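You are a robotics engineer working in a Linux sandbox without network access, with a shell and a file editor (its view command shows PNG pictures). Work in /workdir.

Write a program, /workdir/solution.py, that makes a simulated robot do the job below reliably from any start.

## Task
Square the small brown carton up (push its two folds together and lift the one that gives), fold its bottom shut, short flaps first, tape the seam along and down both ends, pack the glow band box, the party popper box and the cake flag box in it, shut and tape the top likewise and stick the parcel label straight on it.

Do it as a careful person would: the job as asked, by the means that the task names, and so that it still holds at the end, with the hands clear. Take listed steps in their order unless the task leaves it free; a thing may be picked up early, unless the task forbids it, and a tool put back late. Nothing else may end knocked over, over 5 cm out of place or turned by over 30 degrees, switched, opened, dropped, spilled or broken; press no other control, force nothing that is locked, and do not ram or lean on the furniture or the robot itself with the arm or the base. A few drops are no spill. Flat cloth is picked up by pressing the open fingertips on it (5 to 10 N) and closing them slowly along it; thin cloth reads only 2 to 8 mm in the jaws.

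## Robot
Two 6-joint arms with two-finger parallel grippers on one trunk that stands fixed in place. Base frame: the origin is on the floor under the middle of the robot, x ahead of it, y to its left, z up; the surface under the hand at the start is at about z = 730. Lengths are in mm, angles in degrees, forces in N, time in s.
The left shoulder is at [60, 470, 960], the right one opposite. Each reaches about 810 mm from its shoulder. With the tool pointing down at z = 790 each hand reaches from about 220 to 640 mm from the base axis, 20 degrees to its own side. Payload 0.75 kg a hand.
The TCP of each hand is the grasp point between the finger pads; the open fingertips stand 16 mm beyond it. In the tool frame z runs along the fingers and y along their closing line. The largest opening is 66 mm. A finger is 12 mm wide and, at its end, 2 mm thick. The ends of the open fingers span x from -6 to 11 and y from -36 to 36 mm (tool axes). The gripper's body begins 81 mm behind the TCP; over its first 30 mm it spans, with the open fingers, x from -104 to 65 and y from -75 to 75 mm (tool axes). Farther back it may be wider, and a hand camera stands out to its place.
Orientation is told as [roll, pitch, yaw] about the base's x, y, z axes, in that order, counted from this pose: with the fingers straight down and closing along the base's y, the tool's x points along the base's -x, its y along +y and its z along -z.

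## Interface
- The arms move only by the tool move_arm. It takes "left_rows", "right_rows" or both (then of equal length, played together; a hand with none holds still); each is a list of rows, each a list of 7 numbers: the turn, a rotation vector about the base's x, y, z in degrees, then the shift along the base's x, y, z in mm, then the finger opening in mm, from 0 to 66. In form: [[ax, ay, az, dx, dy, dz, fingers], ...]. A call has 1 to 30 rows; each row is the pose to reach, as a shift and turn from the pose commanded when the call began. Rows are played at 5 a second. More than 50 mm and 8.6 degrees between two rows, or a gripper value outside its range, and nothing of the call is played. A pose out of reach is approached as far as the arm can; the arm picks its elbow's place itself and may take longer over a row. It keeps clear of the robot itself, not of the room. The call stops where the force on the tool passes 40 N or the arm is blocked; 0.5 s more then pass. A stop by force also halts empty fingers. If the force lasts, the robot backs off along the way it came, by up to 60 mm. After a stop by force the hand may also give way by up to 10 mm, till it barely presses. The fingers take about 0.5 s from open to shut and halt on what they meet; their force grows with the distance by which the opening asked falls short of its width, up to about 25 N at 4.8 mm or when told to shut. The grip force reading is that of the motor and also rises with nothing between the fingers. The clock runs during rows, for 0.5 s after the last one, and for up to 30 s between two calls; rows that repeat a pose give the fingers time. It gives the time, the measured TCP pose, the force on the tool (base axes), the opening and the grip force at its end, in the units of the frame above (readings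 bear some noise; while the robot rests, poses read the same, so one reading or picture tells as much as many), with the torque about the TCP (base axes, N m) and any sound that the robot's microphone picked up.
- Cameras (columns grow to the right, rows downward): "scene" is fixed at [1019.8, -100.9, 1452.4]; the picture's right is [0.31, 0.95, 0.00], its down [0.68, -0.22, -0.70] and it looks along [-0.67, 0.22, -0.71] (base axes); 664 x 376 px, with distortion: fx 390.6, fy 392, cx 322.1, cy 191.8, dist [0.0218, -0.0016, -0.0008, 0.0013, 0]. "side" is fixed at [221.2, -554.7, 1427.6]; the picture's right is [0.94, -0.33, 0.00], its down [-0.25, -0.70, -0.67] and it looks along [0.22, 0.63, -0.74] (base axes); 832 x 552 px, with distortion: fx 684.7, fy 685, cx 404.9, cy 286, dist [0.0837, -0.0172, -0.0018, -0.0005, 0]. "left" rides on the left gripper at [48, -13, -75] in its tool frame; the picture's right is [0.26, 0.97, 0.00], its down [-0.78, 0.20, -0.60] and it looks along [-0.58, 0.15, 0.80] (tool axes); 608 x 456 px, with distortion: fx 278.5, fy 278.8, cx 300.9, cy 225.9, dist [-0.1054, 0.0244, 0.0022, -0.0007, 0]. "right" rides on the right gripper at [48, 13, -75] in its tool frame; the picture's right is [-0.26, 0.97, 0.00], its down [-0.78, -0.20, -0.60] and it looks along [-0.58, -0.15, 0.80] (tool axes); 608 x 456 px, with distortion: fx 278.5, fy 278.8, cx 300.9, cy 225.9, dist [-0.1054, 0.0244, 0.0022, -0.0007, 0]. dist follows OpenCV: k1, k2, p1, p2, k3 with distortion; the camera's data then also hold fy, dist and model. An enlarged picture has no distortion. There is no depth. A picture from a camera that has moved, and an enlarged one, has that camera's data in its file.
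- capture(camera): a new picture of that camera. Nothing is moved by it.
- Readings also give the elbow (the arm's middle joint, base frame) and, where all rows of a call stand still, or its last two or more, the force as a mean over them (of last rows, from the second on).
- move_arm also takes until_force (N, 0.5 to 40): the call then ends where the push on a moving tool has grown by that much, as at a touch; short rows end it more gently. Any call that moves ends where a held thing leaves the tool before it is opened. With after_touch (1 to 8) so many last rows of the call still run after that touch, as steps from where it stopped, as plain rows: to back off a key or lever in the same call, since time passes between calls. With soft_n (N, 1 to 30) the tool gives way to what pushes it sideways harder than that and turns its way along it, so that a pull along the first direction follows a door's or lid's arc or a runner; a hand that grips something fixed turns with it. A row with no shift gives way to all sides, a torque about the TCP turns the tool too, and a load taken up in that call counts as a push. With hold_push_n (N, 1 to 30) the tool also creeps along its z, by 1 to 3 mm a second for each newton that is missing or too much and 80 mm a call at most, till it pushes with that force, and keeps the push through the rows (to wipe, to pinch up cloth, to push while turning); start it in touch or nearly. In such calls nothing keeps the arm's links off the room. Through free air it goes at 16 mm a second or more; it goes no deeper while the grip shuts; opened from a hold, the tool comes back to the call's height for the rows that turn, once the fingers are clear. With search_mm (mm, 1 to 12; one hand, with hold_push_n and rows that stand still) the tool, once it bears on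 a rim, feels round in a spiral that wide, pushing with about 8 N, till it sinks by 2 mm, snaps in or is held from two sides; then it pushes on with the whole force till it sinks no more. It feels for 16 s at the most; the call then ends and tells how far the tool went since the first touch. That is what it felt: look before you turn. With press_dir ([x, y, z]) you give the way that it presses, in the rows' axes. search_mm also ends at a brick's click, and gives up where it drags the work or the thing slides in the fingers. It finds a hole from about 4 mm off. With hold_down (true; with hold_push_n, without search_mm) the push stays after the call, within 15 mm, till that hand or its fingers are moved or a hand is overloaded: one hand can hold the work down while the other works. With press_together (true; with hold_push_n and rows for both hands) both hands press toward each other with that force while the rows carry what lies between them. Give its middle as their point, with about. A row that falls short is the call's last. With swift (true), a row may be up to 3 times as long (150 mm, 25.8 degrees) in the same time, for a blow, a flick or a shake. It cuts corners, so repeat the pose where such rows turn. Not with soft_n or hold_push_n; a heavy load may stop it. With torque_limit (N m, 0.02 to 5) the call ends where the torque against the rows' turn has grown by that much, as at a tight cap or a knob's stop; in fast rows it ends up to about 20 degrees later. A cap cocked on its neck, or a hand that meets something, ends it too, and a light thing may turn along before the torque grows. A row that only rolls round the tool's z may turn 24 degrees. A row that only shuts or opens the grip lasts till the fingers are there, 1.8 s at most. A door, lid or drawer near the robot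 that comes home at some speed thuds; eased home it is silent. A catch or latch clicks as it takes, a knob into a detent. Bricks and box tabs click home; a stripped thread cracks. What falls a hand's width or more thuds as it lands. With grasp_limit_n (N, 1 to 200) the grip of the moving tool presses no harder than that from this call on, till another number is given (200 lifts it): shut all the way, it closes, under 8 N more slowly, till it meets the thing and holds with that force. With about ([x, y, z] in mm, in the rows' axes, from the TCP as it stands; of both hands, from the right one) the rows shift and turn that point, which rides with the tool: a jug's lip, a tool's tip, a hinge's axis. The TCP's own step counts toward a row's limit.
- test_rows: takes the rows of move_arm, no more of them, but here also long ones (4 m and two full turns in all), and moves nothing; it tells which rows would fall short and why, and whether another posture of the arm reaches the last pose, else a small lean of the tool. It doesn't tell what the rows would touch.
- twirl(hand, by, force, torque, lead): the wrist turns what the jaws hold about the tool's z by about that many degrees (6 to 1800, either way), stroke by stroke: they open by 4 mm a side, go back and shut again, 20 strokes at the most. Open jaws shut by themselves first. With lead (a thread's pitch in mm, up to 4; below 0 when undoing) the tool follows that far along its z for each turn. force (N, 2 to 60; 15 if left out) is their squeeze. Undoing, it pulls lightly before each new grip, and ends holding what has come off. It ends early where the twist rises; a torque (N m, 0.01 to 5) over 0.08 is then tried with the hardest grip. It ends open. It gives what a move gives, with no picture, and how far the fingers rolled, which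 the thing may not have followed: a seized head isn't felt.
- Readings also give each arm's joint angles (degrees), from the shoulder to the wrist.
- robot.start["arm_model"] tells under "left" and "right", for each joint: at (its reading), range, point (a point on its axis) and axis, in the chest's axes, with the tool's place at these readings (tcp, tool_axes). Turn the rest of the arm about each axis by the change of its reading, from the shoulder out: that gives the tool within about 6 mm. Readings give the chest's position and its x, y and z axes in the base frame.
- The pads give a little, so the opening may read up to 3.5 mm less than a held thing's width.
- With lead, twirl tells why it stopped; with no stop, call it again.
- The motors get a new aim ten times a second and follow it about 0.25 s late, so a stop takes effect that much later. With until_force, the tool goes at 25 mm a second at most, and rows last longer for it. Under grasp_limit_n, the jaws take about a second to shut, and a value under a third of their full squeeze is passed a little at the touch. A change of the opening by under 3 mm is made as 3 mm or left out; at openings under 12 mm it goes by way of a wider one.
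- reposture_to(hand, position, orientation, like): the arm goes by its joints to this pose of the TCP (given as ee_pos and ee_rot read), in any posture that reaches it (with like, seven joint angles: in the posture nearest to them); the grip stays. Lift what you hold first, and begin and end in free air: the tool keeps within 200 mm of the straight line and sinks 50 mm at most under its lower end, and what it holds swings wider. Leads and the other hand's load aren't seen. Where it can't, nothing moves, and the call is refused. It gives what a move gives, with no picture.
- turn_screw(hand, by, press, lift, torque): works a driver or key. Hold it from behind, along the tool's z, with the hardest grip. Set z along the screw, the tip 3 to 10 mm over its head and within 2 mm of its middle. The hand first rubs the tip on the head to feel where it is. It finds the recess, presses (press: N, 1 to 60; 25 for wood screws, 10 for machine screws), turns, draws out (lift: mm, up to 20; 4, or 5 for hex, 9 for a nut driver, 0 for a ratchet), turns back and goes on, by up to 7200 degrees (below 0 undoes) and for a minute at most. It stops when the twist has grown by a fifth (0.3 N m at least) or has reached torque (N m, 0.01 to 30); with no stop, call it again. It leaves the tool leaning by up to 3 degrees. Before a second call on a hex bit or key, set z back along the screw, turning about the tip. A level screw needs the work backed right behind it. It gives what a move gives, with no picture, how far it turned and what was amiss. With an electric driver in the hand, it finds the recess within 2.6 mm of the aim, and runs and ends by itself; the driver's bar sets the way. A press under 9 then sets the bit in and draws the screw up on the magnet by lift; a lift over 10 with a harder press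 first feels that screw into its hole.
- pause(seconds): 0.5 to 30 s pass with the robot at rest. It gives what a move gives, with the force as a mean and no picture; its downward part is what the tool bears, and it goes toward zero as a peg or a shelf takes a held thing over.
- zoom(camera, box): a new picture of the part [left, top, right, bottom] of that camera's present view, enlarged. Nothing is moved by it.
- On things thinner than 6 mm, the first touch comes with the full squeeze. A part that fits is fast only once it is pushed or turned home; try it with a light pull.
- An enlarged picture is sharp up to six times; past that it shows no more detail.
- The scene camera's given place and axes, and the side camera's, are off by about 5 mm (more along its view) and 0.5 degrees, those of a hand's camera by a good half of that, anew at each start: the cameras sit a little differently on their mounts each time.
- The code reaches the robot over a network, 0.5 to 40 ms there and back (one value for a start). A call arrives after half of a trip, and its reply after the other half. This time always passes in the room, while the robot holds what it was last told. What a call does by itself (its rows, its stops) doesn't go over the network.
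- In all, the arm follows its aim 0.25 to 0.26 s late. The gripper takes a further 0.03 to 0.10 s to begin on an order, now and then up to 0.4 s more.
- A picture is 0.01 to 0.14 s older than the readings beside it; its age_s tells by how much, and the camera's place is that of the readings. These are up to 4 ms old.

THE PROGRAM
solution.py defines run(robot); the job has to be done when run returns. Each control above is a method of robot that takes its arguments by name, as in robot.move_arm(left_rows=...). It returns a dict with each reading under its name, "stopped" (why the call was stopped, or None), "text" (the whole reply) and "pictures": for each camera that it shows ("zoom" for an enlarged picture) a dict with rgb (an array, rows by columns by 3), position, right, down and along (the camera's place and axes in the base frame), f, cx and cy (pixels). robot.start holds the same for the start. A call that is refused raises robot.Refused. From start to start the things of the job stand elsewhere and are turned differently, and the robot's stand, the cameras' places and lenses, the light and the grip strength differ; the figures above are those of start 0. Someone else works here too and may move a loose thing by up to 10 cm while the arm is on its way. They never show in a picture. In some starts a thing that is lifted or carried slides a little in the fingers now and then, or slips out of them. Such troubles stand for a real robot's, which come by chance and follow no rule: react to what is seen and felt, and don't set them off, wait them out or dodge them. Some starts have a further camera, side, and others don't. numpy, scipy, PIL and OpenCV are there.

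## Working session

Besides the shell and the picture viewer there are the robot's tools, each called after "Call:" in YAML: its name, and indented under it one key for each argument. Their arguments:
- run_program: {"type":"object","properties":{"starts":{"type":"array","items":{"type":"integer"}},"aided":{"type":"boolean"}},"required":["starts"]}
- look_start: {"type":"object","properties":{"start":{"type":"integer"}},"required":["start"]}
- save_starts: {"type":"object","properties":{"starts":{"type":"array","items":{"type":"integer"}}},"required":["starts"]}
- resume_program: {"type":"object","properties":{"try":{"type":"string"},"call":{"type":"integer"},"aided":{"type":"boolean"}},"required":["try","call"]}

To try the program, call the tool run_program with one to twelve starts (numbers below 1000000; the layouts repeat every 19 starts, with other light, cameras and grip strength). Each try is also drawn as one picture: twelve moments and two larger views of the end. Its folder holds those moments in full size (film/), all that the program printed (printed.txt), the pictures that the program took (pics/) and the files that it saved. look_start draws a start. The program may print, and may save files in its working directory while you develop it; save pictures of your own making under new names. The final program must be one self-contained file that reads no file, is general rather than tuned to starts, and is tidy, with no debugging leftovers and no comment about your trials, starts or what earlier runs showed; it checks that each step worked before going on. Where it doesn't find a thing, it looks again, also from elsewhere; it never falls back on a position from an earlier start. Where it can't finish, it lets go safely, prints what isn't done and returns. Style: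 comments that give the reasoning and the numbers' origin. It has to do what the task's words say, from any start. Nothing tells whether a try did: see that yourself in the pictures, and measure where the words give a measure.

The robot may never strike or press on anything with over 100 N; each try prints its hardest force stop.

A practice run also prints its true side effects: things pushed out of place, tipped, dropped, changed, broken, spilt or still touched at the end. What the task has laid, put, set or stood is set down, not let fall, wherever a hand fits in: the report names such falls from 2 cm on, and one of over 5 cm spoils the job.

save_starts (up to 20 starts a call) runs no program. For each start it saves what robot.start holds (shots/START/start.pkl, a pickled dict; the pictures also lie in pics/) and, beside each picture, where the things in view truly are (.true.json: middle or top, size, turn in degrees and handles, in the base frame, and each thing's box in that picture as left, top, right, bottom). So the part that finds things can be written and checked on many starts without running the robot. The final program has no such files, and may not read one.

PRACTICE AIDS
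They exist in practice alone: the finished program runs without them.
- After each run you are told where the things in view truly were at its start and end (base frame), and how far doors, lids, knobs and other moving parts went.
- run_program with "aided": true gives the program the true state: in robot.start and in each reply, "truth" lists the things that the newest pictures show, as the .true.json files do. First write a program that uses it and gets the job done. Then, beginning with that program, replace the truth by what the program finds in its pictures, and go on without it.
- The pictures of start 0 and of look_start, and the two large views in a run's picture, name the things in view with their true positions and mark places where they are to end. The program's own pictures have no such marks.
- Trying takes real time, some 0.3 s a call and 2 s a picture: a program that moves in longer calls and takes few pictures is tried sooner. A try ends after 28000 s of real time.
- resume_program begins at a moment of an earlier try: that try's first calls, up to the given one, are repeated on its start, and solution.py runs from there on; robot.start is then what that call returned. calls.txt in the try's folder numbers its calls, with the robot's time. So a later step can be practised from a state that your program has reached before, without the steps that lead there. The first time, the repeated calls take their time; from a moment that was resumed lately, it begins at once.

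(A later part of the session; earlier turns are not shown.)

```bash
cd /workdir; ls; ls w; wc -l w/*.py
```

```text
pics
runs
shots
solution.py
start0
w
an1.py
an2.py
an3.py
an4.py
an5.py
base.py
bot.py
col.py
core.py
design.py
dev.py
dry.py
e1.py
e10.py
e11.py
e12.py
e13.py
e14.py
e15.py
e16.py
e17.py
e18.py
e19.py
e2.py
e20.py
e21.py
e22.py
e23.py
e24.py
e25.py
e26.py
e27.py
e28.py
e29.py
e3.py
e30.py
e31.py
e32.py
e33.py
e34.py
e35.py
e36.py
e37.py
e38.py
e39.py
e4.py
e40.py
e41.py
e42.py
e43.py
e44.py
e5.py
e6.py
e7.py
e8.py
e9.py
fl.py
gl.py
gunlib.py
last.sh
lay.py
m1.png
m2.png
mk.sh
mont.py
ortho.py
pk.py
rl.py
sfm.py
sh.py
tp.py
   11 w/an1.py
   32 w/an2.py
   18 w/an3.py
   18 w/an4.py
    9 w/an5.py
  102 w/base.py
   93 w/bot.py
   16 w/col.py
  283 w/core.py
   35 w/design.py
   54 w/dev.py
   45 w/dry.py
   15 w/e1.py
   20 w/e10.py
   26 w/e11.py
   16 w/e12.py
   19 w/e13.py
   10 w/e14.py
   11 w/e15.py
    5 w/e16.py
   18 w/e17.py
    7 w/e18.py
   20 w/e19.py
   31 w/e2.py
   11 w/e20.py
   13 w/e21.py
   11 w/e22.py
   13 w/e23.py
   18 w/e24.py
   17 w/e25.py
   16 w/e26.py
   17 w/e27.py
    6 w/e28.py
   17 w/e29.py
   15 w/e3.py
   12 w/e30.py
    7 w/e31.py
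   14 w/e32.py
   16 w/e33.py
    6 w/e34.py
   17 w/e35.py
    4 w/e36.py
    9 w/e37.py
    6 w/e38.py
    7 w/e39.py
   14 w/e4.py
   11 w/e40.py
   11 w/e41.py
    8 w/e42.py
   12 w/e43.py
   14 w/e44.py
   10 w/e5.py
   18 w/e6.py
   17 w/e7.py
   15 w/e8.py
   14 w/e9.py
   36 w/fl.py
   32 w/gl.py
   13 w/gunlib.py
   21 w/lay.py
   14 w/mont.py
   10 w/ortho.py
   20 w/pk.py
   26 w/rl.py
   73 w/sfm.py
   33 w/sh.py
   42 w/tp.py
 1630 total
```

```bash
cd /workdir/w; cat core.py
```

```text
import re
import numpy as np, cv2
from scipy.spatial.transform import Rotation
from scipy.optimize import least_squares

HANDS = ('left', 'right')
X, Y, Z = np.eye(3)
DOWN = np.diag([-1., 1, -1])
TABLE = 730.


class Trouble(Exception):
    """A step that did not work and cannot be mended."""


def turn(vector):
    return Rotation.from_rotvec(np.asarray(vector, float), degrees=True).as_matrix()


def rotvec(R):
    return Rotation.from_matrix(R).as_rotvec(degrees=True)


def Rx(a):
    c, s = cos(a), sin(a)
    return np.array([[1, 0, 0], [0, c, -s], [0, s, c]])


def Ry(a):
    c, s = cos(a), sin(a)
    return np.array([[c, 0, s], [0, 1, 0], [-s, 0, c]])


def Rz(a):
    c, s = cos(a), sin(a)
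    return np.array([[c, -s, 0], [s, c, 0], [0, 0, 1]])


def cos(a):
    return np.cos(np.radians(a))


def sin(a):
    return np.sin(np.radians(a))


def atan2(y, x):
    return np.degrees(np.arctan2(y, x))


def wrap(a, period=360.):
    return (a + period / 2) % period - period / 2


def norm(v):
    return float(np.linalg.norm(v))


def unit(v):
    return np.asarray(v, float) / norm(v)


def vec(*values):
    return np.array(values, float)


def heading(az):
    return vec(cos(az), sin(az), 0)


def lean(az, tilt, roll=0.):
    return Rz(az) @ Ry(-tilt) @ DOWN @ Rz(roll)


def tool(z, y):
    z = unit(z)
    y = unit(y - z * (z @ y))
    return np.column_stack([np.cross(y, z), y, z])


SIGN = {'left': -1, 'right': 1}
LIMITS = np.array([[-175, 175], [-104, 70], [2, 178], [-175, 175], [-105, 126], [-175, 175]], float)
STIFFNESS = np.array([3.6, 7., 5.5, 1.3, 2., .25])
UPPER, KINK, FORE, HAND = np.hypot(60, 300), atan2(60, 300), 300., 199.7


def shoulder(h):
    return vec(60, -470 * SIGN[h], 960)


def links(h, q):
    s = SIGN[h]
    upper = Rz(s * q[0]) @ Ry(q[1])
    fore = upper @ Ry(q[2])
    elbow = shoulder(h) + upper @ vec(60, 0, 300)
    wrist = elbow + FORE * fore[:, 2]
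    R = fore @ Rz(s * q[3]) @ Ry(q[4]) @ Rz(s * q[5])
    return elbow, wrist, wrist + HAND * R[:, 2], R


def forward(h, q):
    return links(h, q)[2:]


def inverse(h, p, R, near=None):
    s = SIGN[h]
    w = p - HAND * R[:, 2] - shoulder(h)
    c = (w @ w - UPPER ** 2 - FORE ** 2) / (2 * UPPER * FORE)
    if abs(c) > 1:
        return None
    bend, waist = np.degrees(np.arccos(c)), atan2(w[1], w[0])
    rise = atan2(np.hypot(w[0], w[1]), w[2]) - atan2(FORE * sin(bend), UPPER + FORE * c)
    M = (Rz(waist) @ Ry(rise + bend)).T @ R
    q = vec(s * waist, rise - KINK, bend + KINK, s * atan2(M[1, 2], M[0, 2]),
            np.degrees(np.arccos(np.clip(M[2, 2], -1, 1))), s * atan2(M[2, 1], -M[2, 0]))
    if near is None:
        return q
    options = [q, q * vec(1, 1, 1, 1, -1, 1) + vec(0, 0, 0, 180, 0, 180)]
    options = [near + wrap(o - near) for o in options]
    return min(options, key=lambda o: np.abs(o - near).sum())


def wrench(force, at=(0, 0, 0)):
    return np.r_[force, np.cross(at, force) / 1000]


def give(h, q, push):
    if not np.any(push):
        return np.zeros(6)
    p, R = forward(h, q)
    moved = [forward(h, q + step) for step in np.eye(6) * .01]
    levers = np.array([np.r_[(p1 - p) / 1000, np.radians(rotvec(R1 @ R.T))] for p1, R1 in moved]) / np.radians(.01)
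    return levers @ push / STIFFNESS


def margin(q):
    return -180. if q is None else float(min((q - LIMITS[:, 0]).min(), (LIMITS[:, 1] - q).min()))


class Arms:
    def __init__(self, robot):
        self.robot, self.last = robot, robot.start
        self.offset = {h: np.zeros(6) for h in HANDS}
        self.grip = {h: self.last[h + '_width'] for h in HANDS}
        self.aim, self.push, self.sent, self.sense, self.trim = {}, {}, {}, {}, {}
        for h in HANDS:
            self.adopt(h)

    def call(self, name, **arguments):
        self.last = getattr(self.robot, name)(**arguments)
        return self.last

    def reading(self, h):
        coarse = np.delete(np.array(self.last[h + '_joint angles'], float), 2)
        R = Rotation.from_euler('xyz', self.last[h + '_ee_rot'], degrees=True).as_matrix() @ DOWN
        fine = inverse(h, np.array(self.last[h + '_ee_pos'], float), R, coarse)
        return coarse if fine is None or np.abs(fine - coarse).max() > .5 else fine

    def joints(self, h):
        return self.reading(h) + self.offset[h]

    def pose(self, h):
        return forward(h, self.joints(h))

    def goal(self, h):
        return forward(h, self.aim[h])

    def error(self, h):
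        return self.pose(h)[0] - self.goal(h)[0]

    def width(self, h):
        return self.last[h + '_width']

    def adopt(self, h):
        self.aim[h], self.sent[h] = self.joints(h), self.reading(h)
        self.sense[h], self.trim[h], self.push[h] = np.zeros(6), np.zeros(6), np.zeros(6)

    def lag(self, h, q, sense):
        out = np.hypot(*(links(h, q)[1] - shoulder(h))[:2])
        middle = vec(0, .11 + .0023 * out, .385, 0, .075, 0)
        band = vec(.205, .62 + .00077 * out, .505, .3, .295, .3)
        return middle - sense * band + self.trim[h]

    def jump(self, h, p, R, flipped=False):
        q = inverse(h, p, R)
        if flipped and q is not None:
            q = wrap(q * vec(1, 1, 1, 1, -1, 1) + vec(0, 0, 0, 180, 0, 180))
        if margin(q) < 2:
            raise Trouble(f'the {h} arm does not reach {np.round(p)}')
        self.jump_joints(h, q)

    def jump_joints(self, h, q):
        sense, self.trim[h] = np.sign(q - self.aim[h]), np.zeros(6)
        sent = q - self.offset[h] - self.lag(h, q, sense)
        p, R = forward(h, sent)
        self.call('reposture_to', hand=h, position=p.tolist(), like=np.insert(sent, 2, 0).tolist(),
                  orientation=Rotation.from_matrix(R @ DOWN).as_euler('xyz', degrees=True).tolist())
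        self.aim[h], self.sent[h], self.sense[h] = q, sent, sense

    def plan(self, way, step, twist):
        hands = [h for h in HANDS if any(h in stop for stop in way)]
        now = {h: (*self.goal(h), self.grip[h], self.push[h]) for h in hands}
        q, rows = dict(self.aim), []
        for stop in way:
            to = {h: [a if b is None else b for a, b in zip(now[h], (*stop.get(h, ()), *[None] * 4))] for h in hands}
            for h in hands:
                to[h][3] = to[h][3] if len(to[h][3]) == 6 else wrench(to[h][3])
            spin = {h: rotvec(to[h][1] @ now[h][1].T) for h in hands}
            count = int(max(max(norm(to[h][0] - now[h][0]) / step, norm(spin[h]) / twist, norm(to[h][3] - now[h][3]) / 4) for h in hands) - 1e-6) + 1
            for t in np.arange(1, count + 1) / count:
                for h in hands:
                    p = now[h][0] + t * (to[h][0] - now[h][0])
                    q[h] = inverse(h, p, turn(t * spin[h]) @ now[h][1], q[h])
                    if q[h] is None or margin(q[h] - self.offset[h]) < 1:
                        raise Trouble(f'the {h} arm does not reach {np.round(p)} {q[h]}')
                rows.append({h: (q[h], *(now[h][k] + t * (to[h][k] - now[h][k]) for k in (2, 3))) for h in hands})
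            now = to
        return rows

    def play(self, rows, carrying=False, **options):
        hands = list(rows[0])
        sent, sense, steps = dict(self.sent), dict(self.sense), []
        wish = {h: self.aim[h] + give(h, self.aim[h], self.push[h]) for h in hands}
        for row in rows:
            before = dict(sent)
            for h, (q, _, push) in row.items():
                q = q + give(h, q, push)
                sense[h] = np.clip(sense[h] + (q - wish[h]) / .05, -1, 1)
                wish[h], sent[h] = q, q - self.offset[h] - self.lag(h, q, sense[h])
            ends = [(forward(h, before[h]), forward(h, sent[h])) for h in hands]
            parts = int(max(max(norm(b[0] - a[0]) / 49, norm(rotvec(b[1] @ a[1].T)) / 8.4) for a, b in ends)) + 1
            for t in np.arange(1, parts + 1) / parts:
                steps.append({h: (before[h] + t * (sent[h] - before[h]), sense[h], *row[h]) for h in hands})
        held = {h: (self.sent[h], self.sense[h], self.aim[h], self.grip[h], self.push[h]) for h in HANDS}
        while steps:
            batch, arguments = steps[:30], {}
            for h in batch[0]:
                p0, R0 = forward(h, self.sent[h])
                poses = [(*forward(h, s[h][0]), s[h][3]) for s in batch]
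                arguments[h + '_rows'] = [np.r_[rotvec(R @ R0.T), p - p0, g].tolist() for p, R, g in poses]
                self.sent[h], self.sense[h], self.aim[h], self.grip[h], self.push[h] = batch[-1][h]
            stopped = self.call('move_arm', **arguments, **options)['stopped']
            if not stopped:
                steps = steps[30:]
                continue
            for h in HANDS:
                self.adopt(h)
            if carrying or 'left the tool' not in stopped:
                return False
            row = int(re.search(r'row (\d+)', stopped).group(1))
            steps = [{**held, **s} for s in steps[row - 1:]]
        return True

    def swing(self, h, *stations, **options):
        rows, q = [], self.aim[h]
        for to in stations:
            rows += [{h: (step, self.grip[h], np.zeros(6))} for step in np.linspace(q, to, int(np.abs(to - q).max() / 8) + 2)[1:]]
            q = to
        return self.play(rows, **options)

    def move(self, way, step=40., twist=7., **options):
        return self.play(self.plan(way, step, twist), **options)

    def go(self, h, p=None, R=None, g=None, push=None, **options):
        return self.move([{h: (p, R, g, push)}], **options)

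    def shift(self, h, by, **options):
        return self.go(h, self.goal(h)[0] + by, **options)

    def settle(self, *hands, within=.7, tries=3):
        for _ in range(tries):
            off = [h for h in hands if norm(self.error(h)) > within]
            if not off:
                break
            back, there = {}, {}
            for h in off:
                miss = self.aim[h] - self.joints(h)
                side = np.where(self.sense[h] < 0, -1., 1.)
                again = (miss * side < -.03) | (np.abs(self.sense[h]) < 1)
                self.trim[h] = self.trim[h] - np.clip(miss, -.6, .6)
                back[h] = (self.aim[h] - .4 * side * again, self.grip[h], self.push[h])
                there[h] = (self.aim[h], self.grip[h], self.push[h])
            self.play([back, back, there])
```

```bash
cd /workdir/w; cat dev.py; echo ------; cat e44.py; echo ------; cat mk.sh; echo -----; cat dry.py; echo ----; cat last.sh
```

```text
import pickle, os, sys, json, copy, time
_log=open('log.txt','w') if os.getcwd().startswith('/workdir/runs') else sys.stdout
def print(*a):
    _log.write(' '.join(str(x) for x in a)+'\n'); _log.flush()
def F(v,n=1): return np.round(np.asarray(v,float),n).tolist()
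CAL0={'right':dict(off=np.array([0.33,0.25,-0.48,-2.8,0.79,-1.61]),dt=np.array([.75,-.17,-1.75]),dr=np.array([-.12,.15,0])),
      'left':dict(off=np.array([-.36,-.09,-.24,1.88,-1.42,-.19]),dt=np.array([2.26,-1.6,-2.97]),dr=np.array([-.07,.25,0]))}
def project_(cam,P):
    P=np.atleast_2d(P)-np.array(cam['position']); z=P@np.array(cam['along']); x=P@np.array(cam['right'])/z; y=P@np.array(cam['down'])/z
    if 'dist' in cam:
        k1,k2,p1,p2,k3=cam['dist']; r=x*x+y*y; d=1+k1*r+k2*r*r+k3*r**3
        x,y=x*d+2*p1*x*y+p2*(r+2*x*x),y*d+p1*(r+2*y*y)+2*p2*x*y
    return np.column_stack([cam['f']*x+cam['cx'],cam.get('fy',cam['f'])*y+cam['cy']])
class Dev(Arms):
    def __init__(s,robot,resume=None,cal=CAL0):
        s.n=0; s.tr={}; s.hist={}; s.reads={}; s.mem={}; s.cams=dict(robot.start['pictures'])
        super().__init__(robot)
        if cal:
            s.offset={h:cal[h]['off'] for h in HANDS}
            for h in HANDS: s.adopt(h)
        if resume:
            d=pickle.load(open(f'/workdir/runs/{resume[0]}/state.pkl','rb')); s.n=resume[1]; s.cams=d['cams']
            s.__dict__.update(copy.deepcopy(d['hist'][s.n])); s.hist={k:v for k,v in d['hist'].items() if k<=s.n}
            s.push={h:np.r_[v,np.zeros(6-len(v))] for h,v in s.push.items()}
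        s.note(robot.start)
    def note(s,r):
        for t in r.get('truth',[]): s.tr[t['name'].replace('small brown ','')]=t
    def save(s):
        s.hist[s.n]=copy.deepcopy({k:getattr(s,k) for k in('aim','push','sent','sense','trim','grip','offset','mem','tr')})
        s.reads[s.n]={h:(s.joints(h),s.last[h+'_contact_force'],s.last[h+'_moment']) for h in HANDS}; pickle.dump(dict(hist=s.hist,cams=s.cams,reads=s.reads),open('state.pkl','wb'))
    def call(s,name,**a):
        r=getattr(s.robot,name)(**a); s.n+=1; s.note(r)
        if name not in('capture','zoom'):
            s.last=r
            if r['stopped']: print(f'#{s.n} STOPPED',r['stopped'])
            for l in r['text'].split('\n'):
                if 'ound' in l or 'hear' in l: print(f'#{s.n} SOUND',l[:200])
        s.save(); return r
    def jump_joints(s,h,q): super().jump_joints(h,q); s.save()
    def play(s,rows,**k): r=super().play(rows,**k); s.save(); return r
    def show(s,tag='',hs=HANDS):
        L=s.last
        for h in hs:
            p,R=s.pose(h); pc,Rc=s.goal(h)
            print(f"#{s.n} {tag} {h[0]} p={F(p,0)} e={F(p-pc)} er={norm(rotvec(R@Rc.T)):.1f} F={F(L[h+'_contact_force'],0)} w={L[h+'_width']} q345={[int(v) for v in s.joints(h)[3:]]}".replace('.0,',',').replace('.0]',']').replace(', ',','))
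    def cap(s,c): return s.call('capture',camera=c)['pictures'][c]
    def see(s,c,P,r):
        cam=s.cams[c]; u=project_(cam,P)[0]; k=r*cam['f']/((np.array(P)-cam['position'])@cam['along']); H,W=cam['rgb'].shape[:2]
        return s.call('zoom',camera=c,box=[int(v) for v in(max(0,u[0]-k),max(0,u[1]-k*H/W),min(W,u[0]+k),min(H,u[1]+k*H/W))])['pictures']['zoom']
    def wait(s,t): s.call('pause',seconds=t)
    def state(s,tag=''):
        t=s.tr; c=t['carton']; nm=lambda k:''.join(w[0] for w in k.split()[1:]).upper().replace('WALL','W')
        print(f"#{s.n} {tag} carton {F(c['centre'],0)} yaw {c['yaw']} tilt {c['tilt']}",' '.join(f"{nm(k)}={v['now']:.0f}" for k,v in sorted(t.items()) if 'now' in v and (abs(v['now'])>=.5) and k not in('carton back wall',)))
def tip(P,R,at=(0,0,16)): return np.array(P,float)-R@np.array(at,float),R
------
TOUR=[[-11,-25,115,22,78,-130],[-12,-13,135,91,60,-125],[-13,-9,126,76,57,-33],[30,10,110,35,55,-45],[32,23,64,12,81,-111],[5,5,100,0,72,0],[48,0,95,-12,62,-20],[74,-8,100,-33,72,-4],[68,-15,130,-89,41,41],[47,24,59,-10,83,91],[75,-12,119,-42,83,116],[43,39,64,-22,106,98],[40,15,100,-5,50,60]]
def run(robot):
    b=Dev(robot,cal=None); V=[]; t0=time.time()
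    def keep(name,r,key=None):
        c=dict(r['pictures'][key or name]); c['png']=cv2.imencode('.png',c.pop('rgb'))[1]; b.last=r if r['text'] else b.last
        V.append(dict(c,name=name,q={h:b.reading(h) for h in HANDS},sense=dict(b.sense),truth=r.get('truth')))
    for n in('scene','left','right'): keep(n,robot.start)
    for k,q in enumerate(TOUR):
        q=vec(*q); n=int(max(np.abs(q-b.aim[h]).max() for h in HANDS)/8)+2
        b.play([{h:(b.aim[h]+t*(q-b.aim[h]),66,np.zeros(6)) for h in HANDS} for t in np.r_[np.linspace(0,1,n)[1:],1]])
        for h in HANDS: keep(h,b.call('capture',camera=h))
        if k==0: keep('scene',b.call('capture',camera='scene'))
        print(k,F(b.error('left')),F(b.error('right')),time.time()-t0)
    pickle.dump(V,open('views.pkl','wb'))
------
#!/bin/sh
cd /workdir; cat w/core.py w/dev.py $(for f in "$@"; do echo w/$f.py; done) > solution.py; python3 -c "import ast;ast.parse(open('solution.py').read())"
[ -n "$NODRY" ] || python3 w/dry.py ${START:-0}
-----
"""kinematic dry run of solution.py: python3 w/dry.py [start]"""
import sys,pickle,os,json,glob,numpy as np,traceback
os.chdir('/tmp'); src=open('/workdir/solution.py').read(); G={}; exec(compile(src,'solution.py','exec'),G)
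exec(open('/workdir/w/col.py').read(),G)
from scipy.spatial.transform import Rotation as Ro
n=int(sys.argv[1]) if len(sys.argv)>1 else 0
sys.path.insert(0,'/workdir/w'); import lay
class R:
    class Refused(Exception): pass
    def __init__(s):
        s.start=pickle.load(open(f'/workdir/shots/{n}/start.pkl','rb')); s.start['truth']=[dict(t) for t in lay.things(n).values()]
        s.q={h:np.delete(np.array(s.start[h+'_joint angles'],float),2) for h in G['HANDS']}; s.w={h:66 for h in s.q}; s.calls=0; s.sing={}
    def rep(s):
        r=dict(s.start,stopped=None,text='',truth=[]); s.calls+=1
        for h,q in s.q.items():
            if s.b is not None: q=s.b.aim[h]-s.b.offset[h]
            p,T=G['forward'](h,q); r.update({h+'_ee_pos':p,h+'_ee_rot':Ro.from_matrix(T@G['DOWN']).as_euler('xyz',degrees=True),h+'_joint angles':np.insert(q,2,0),h+'_width':round(s.b.grip[h],1)})
        return r
    def move_arm(s,**k): return s.rep()
    pause=move_arm
    def reposture_to(s,hand,like,**k): s.b.aim[hand]=np.delete(like,2)+s.b.offset[hand]; return s.rep()
    def capture(s,camera): return s.rep()
    def zoom(s,camera,box): r=s.rep(); r['pictures']={'zoom':s.start['pictures'][camera]}; return r
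r=R(); A=G['Arms']; init=A.__init__; play=A.play; quiet=len(sys.argv)<3
def i2(self,*a,**k): r.b=self; init(self,*a,**k)
def p2(self,rows,**k):
    for h in rows[0]:
        Q=np.array([x[h][0] for x in rows]); m=np.abs(Q[:,4]).min(); mg=min(G['margin'](q) for q in Q)
        d=max(G['norm'](G['links'](h,q)[1]-G['shoulder'](h)) for q in Q)
        if m<18 or mg<5 or d>572: print(f'  call {getattr(self,"n",0)+1} {h}: |q4| {m:.0f} margin {mg:.0f} dist {d:.0f}',np.round(Q[-1]))
    worst={}
    for x in rows:
        Bs={h:G['balls'](h,x[h][0] if h in x else self.aim[h],x[h][1] if h in x else self.grip[h],getattr(self,'ih',None) if h=='right' else None) for h in G['HANDS']}
        D={'hands':G['apart'](Bs['left'],Bs['right'])}
        for h in x:
            D[h+'-plate']=G['off_box'](Bs[h],np.array([40,0,800.]),0,np.array([150,620,33.]))
            D[h+'-pole']=G['off_box'](Bs[h],np.array([-235,0,1200.]),0,np.array([35,35,400.]))
        for n_,d in D.items(): worst[n_]=min(worst.get(n_,1e9),d)
    bad={n_:round(d) for n_,d in worst.items() if d<12}
    if bad: print(f'  call {getattr(self,"n",0)+1} close',bad)
    return play(self,rows,**k)
A.__init__=i2; A.play=p2
if quiet: G['print']=lambda *a:None
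try: G['run'](r); print('dry ok',r.calls)
except Exception: print(''.join(traceback.format_exc().splitlines(True)[-9:]))
----
#!/bin/bash
# usage: w/last.sh [cols] [width] [pattern] : montage of the newest run's pictures
d=$(ls -d runs/*/ | sort | tail -1); python3 w/mont.py w/m1.png ${1:-3} ${2:-600} $(ls $d/pics/*.png | grep -v '/000_' | grep -E "${3:-.}"); echo $d; ls $d/pics/*.png | grep -v '/000_' | grep -E "${3:-.}" | xargs -n1 basename | tr '\n' ' '
```

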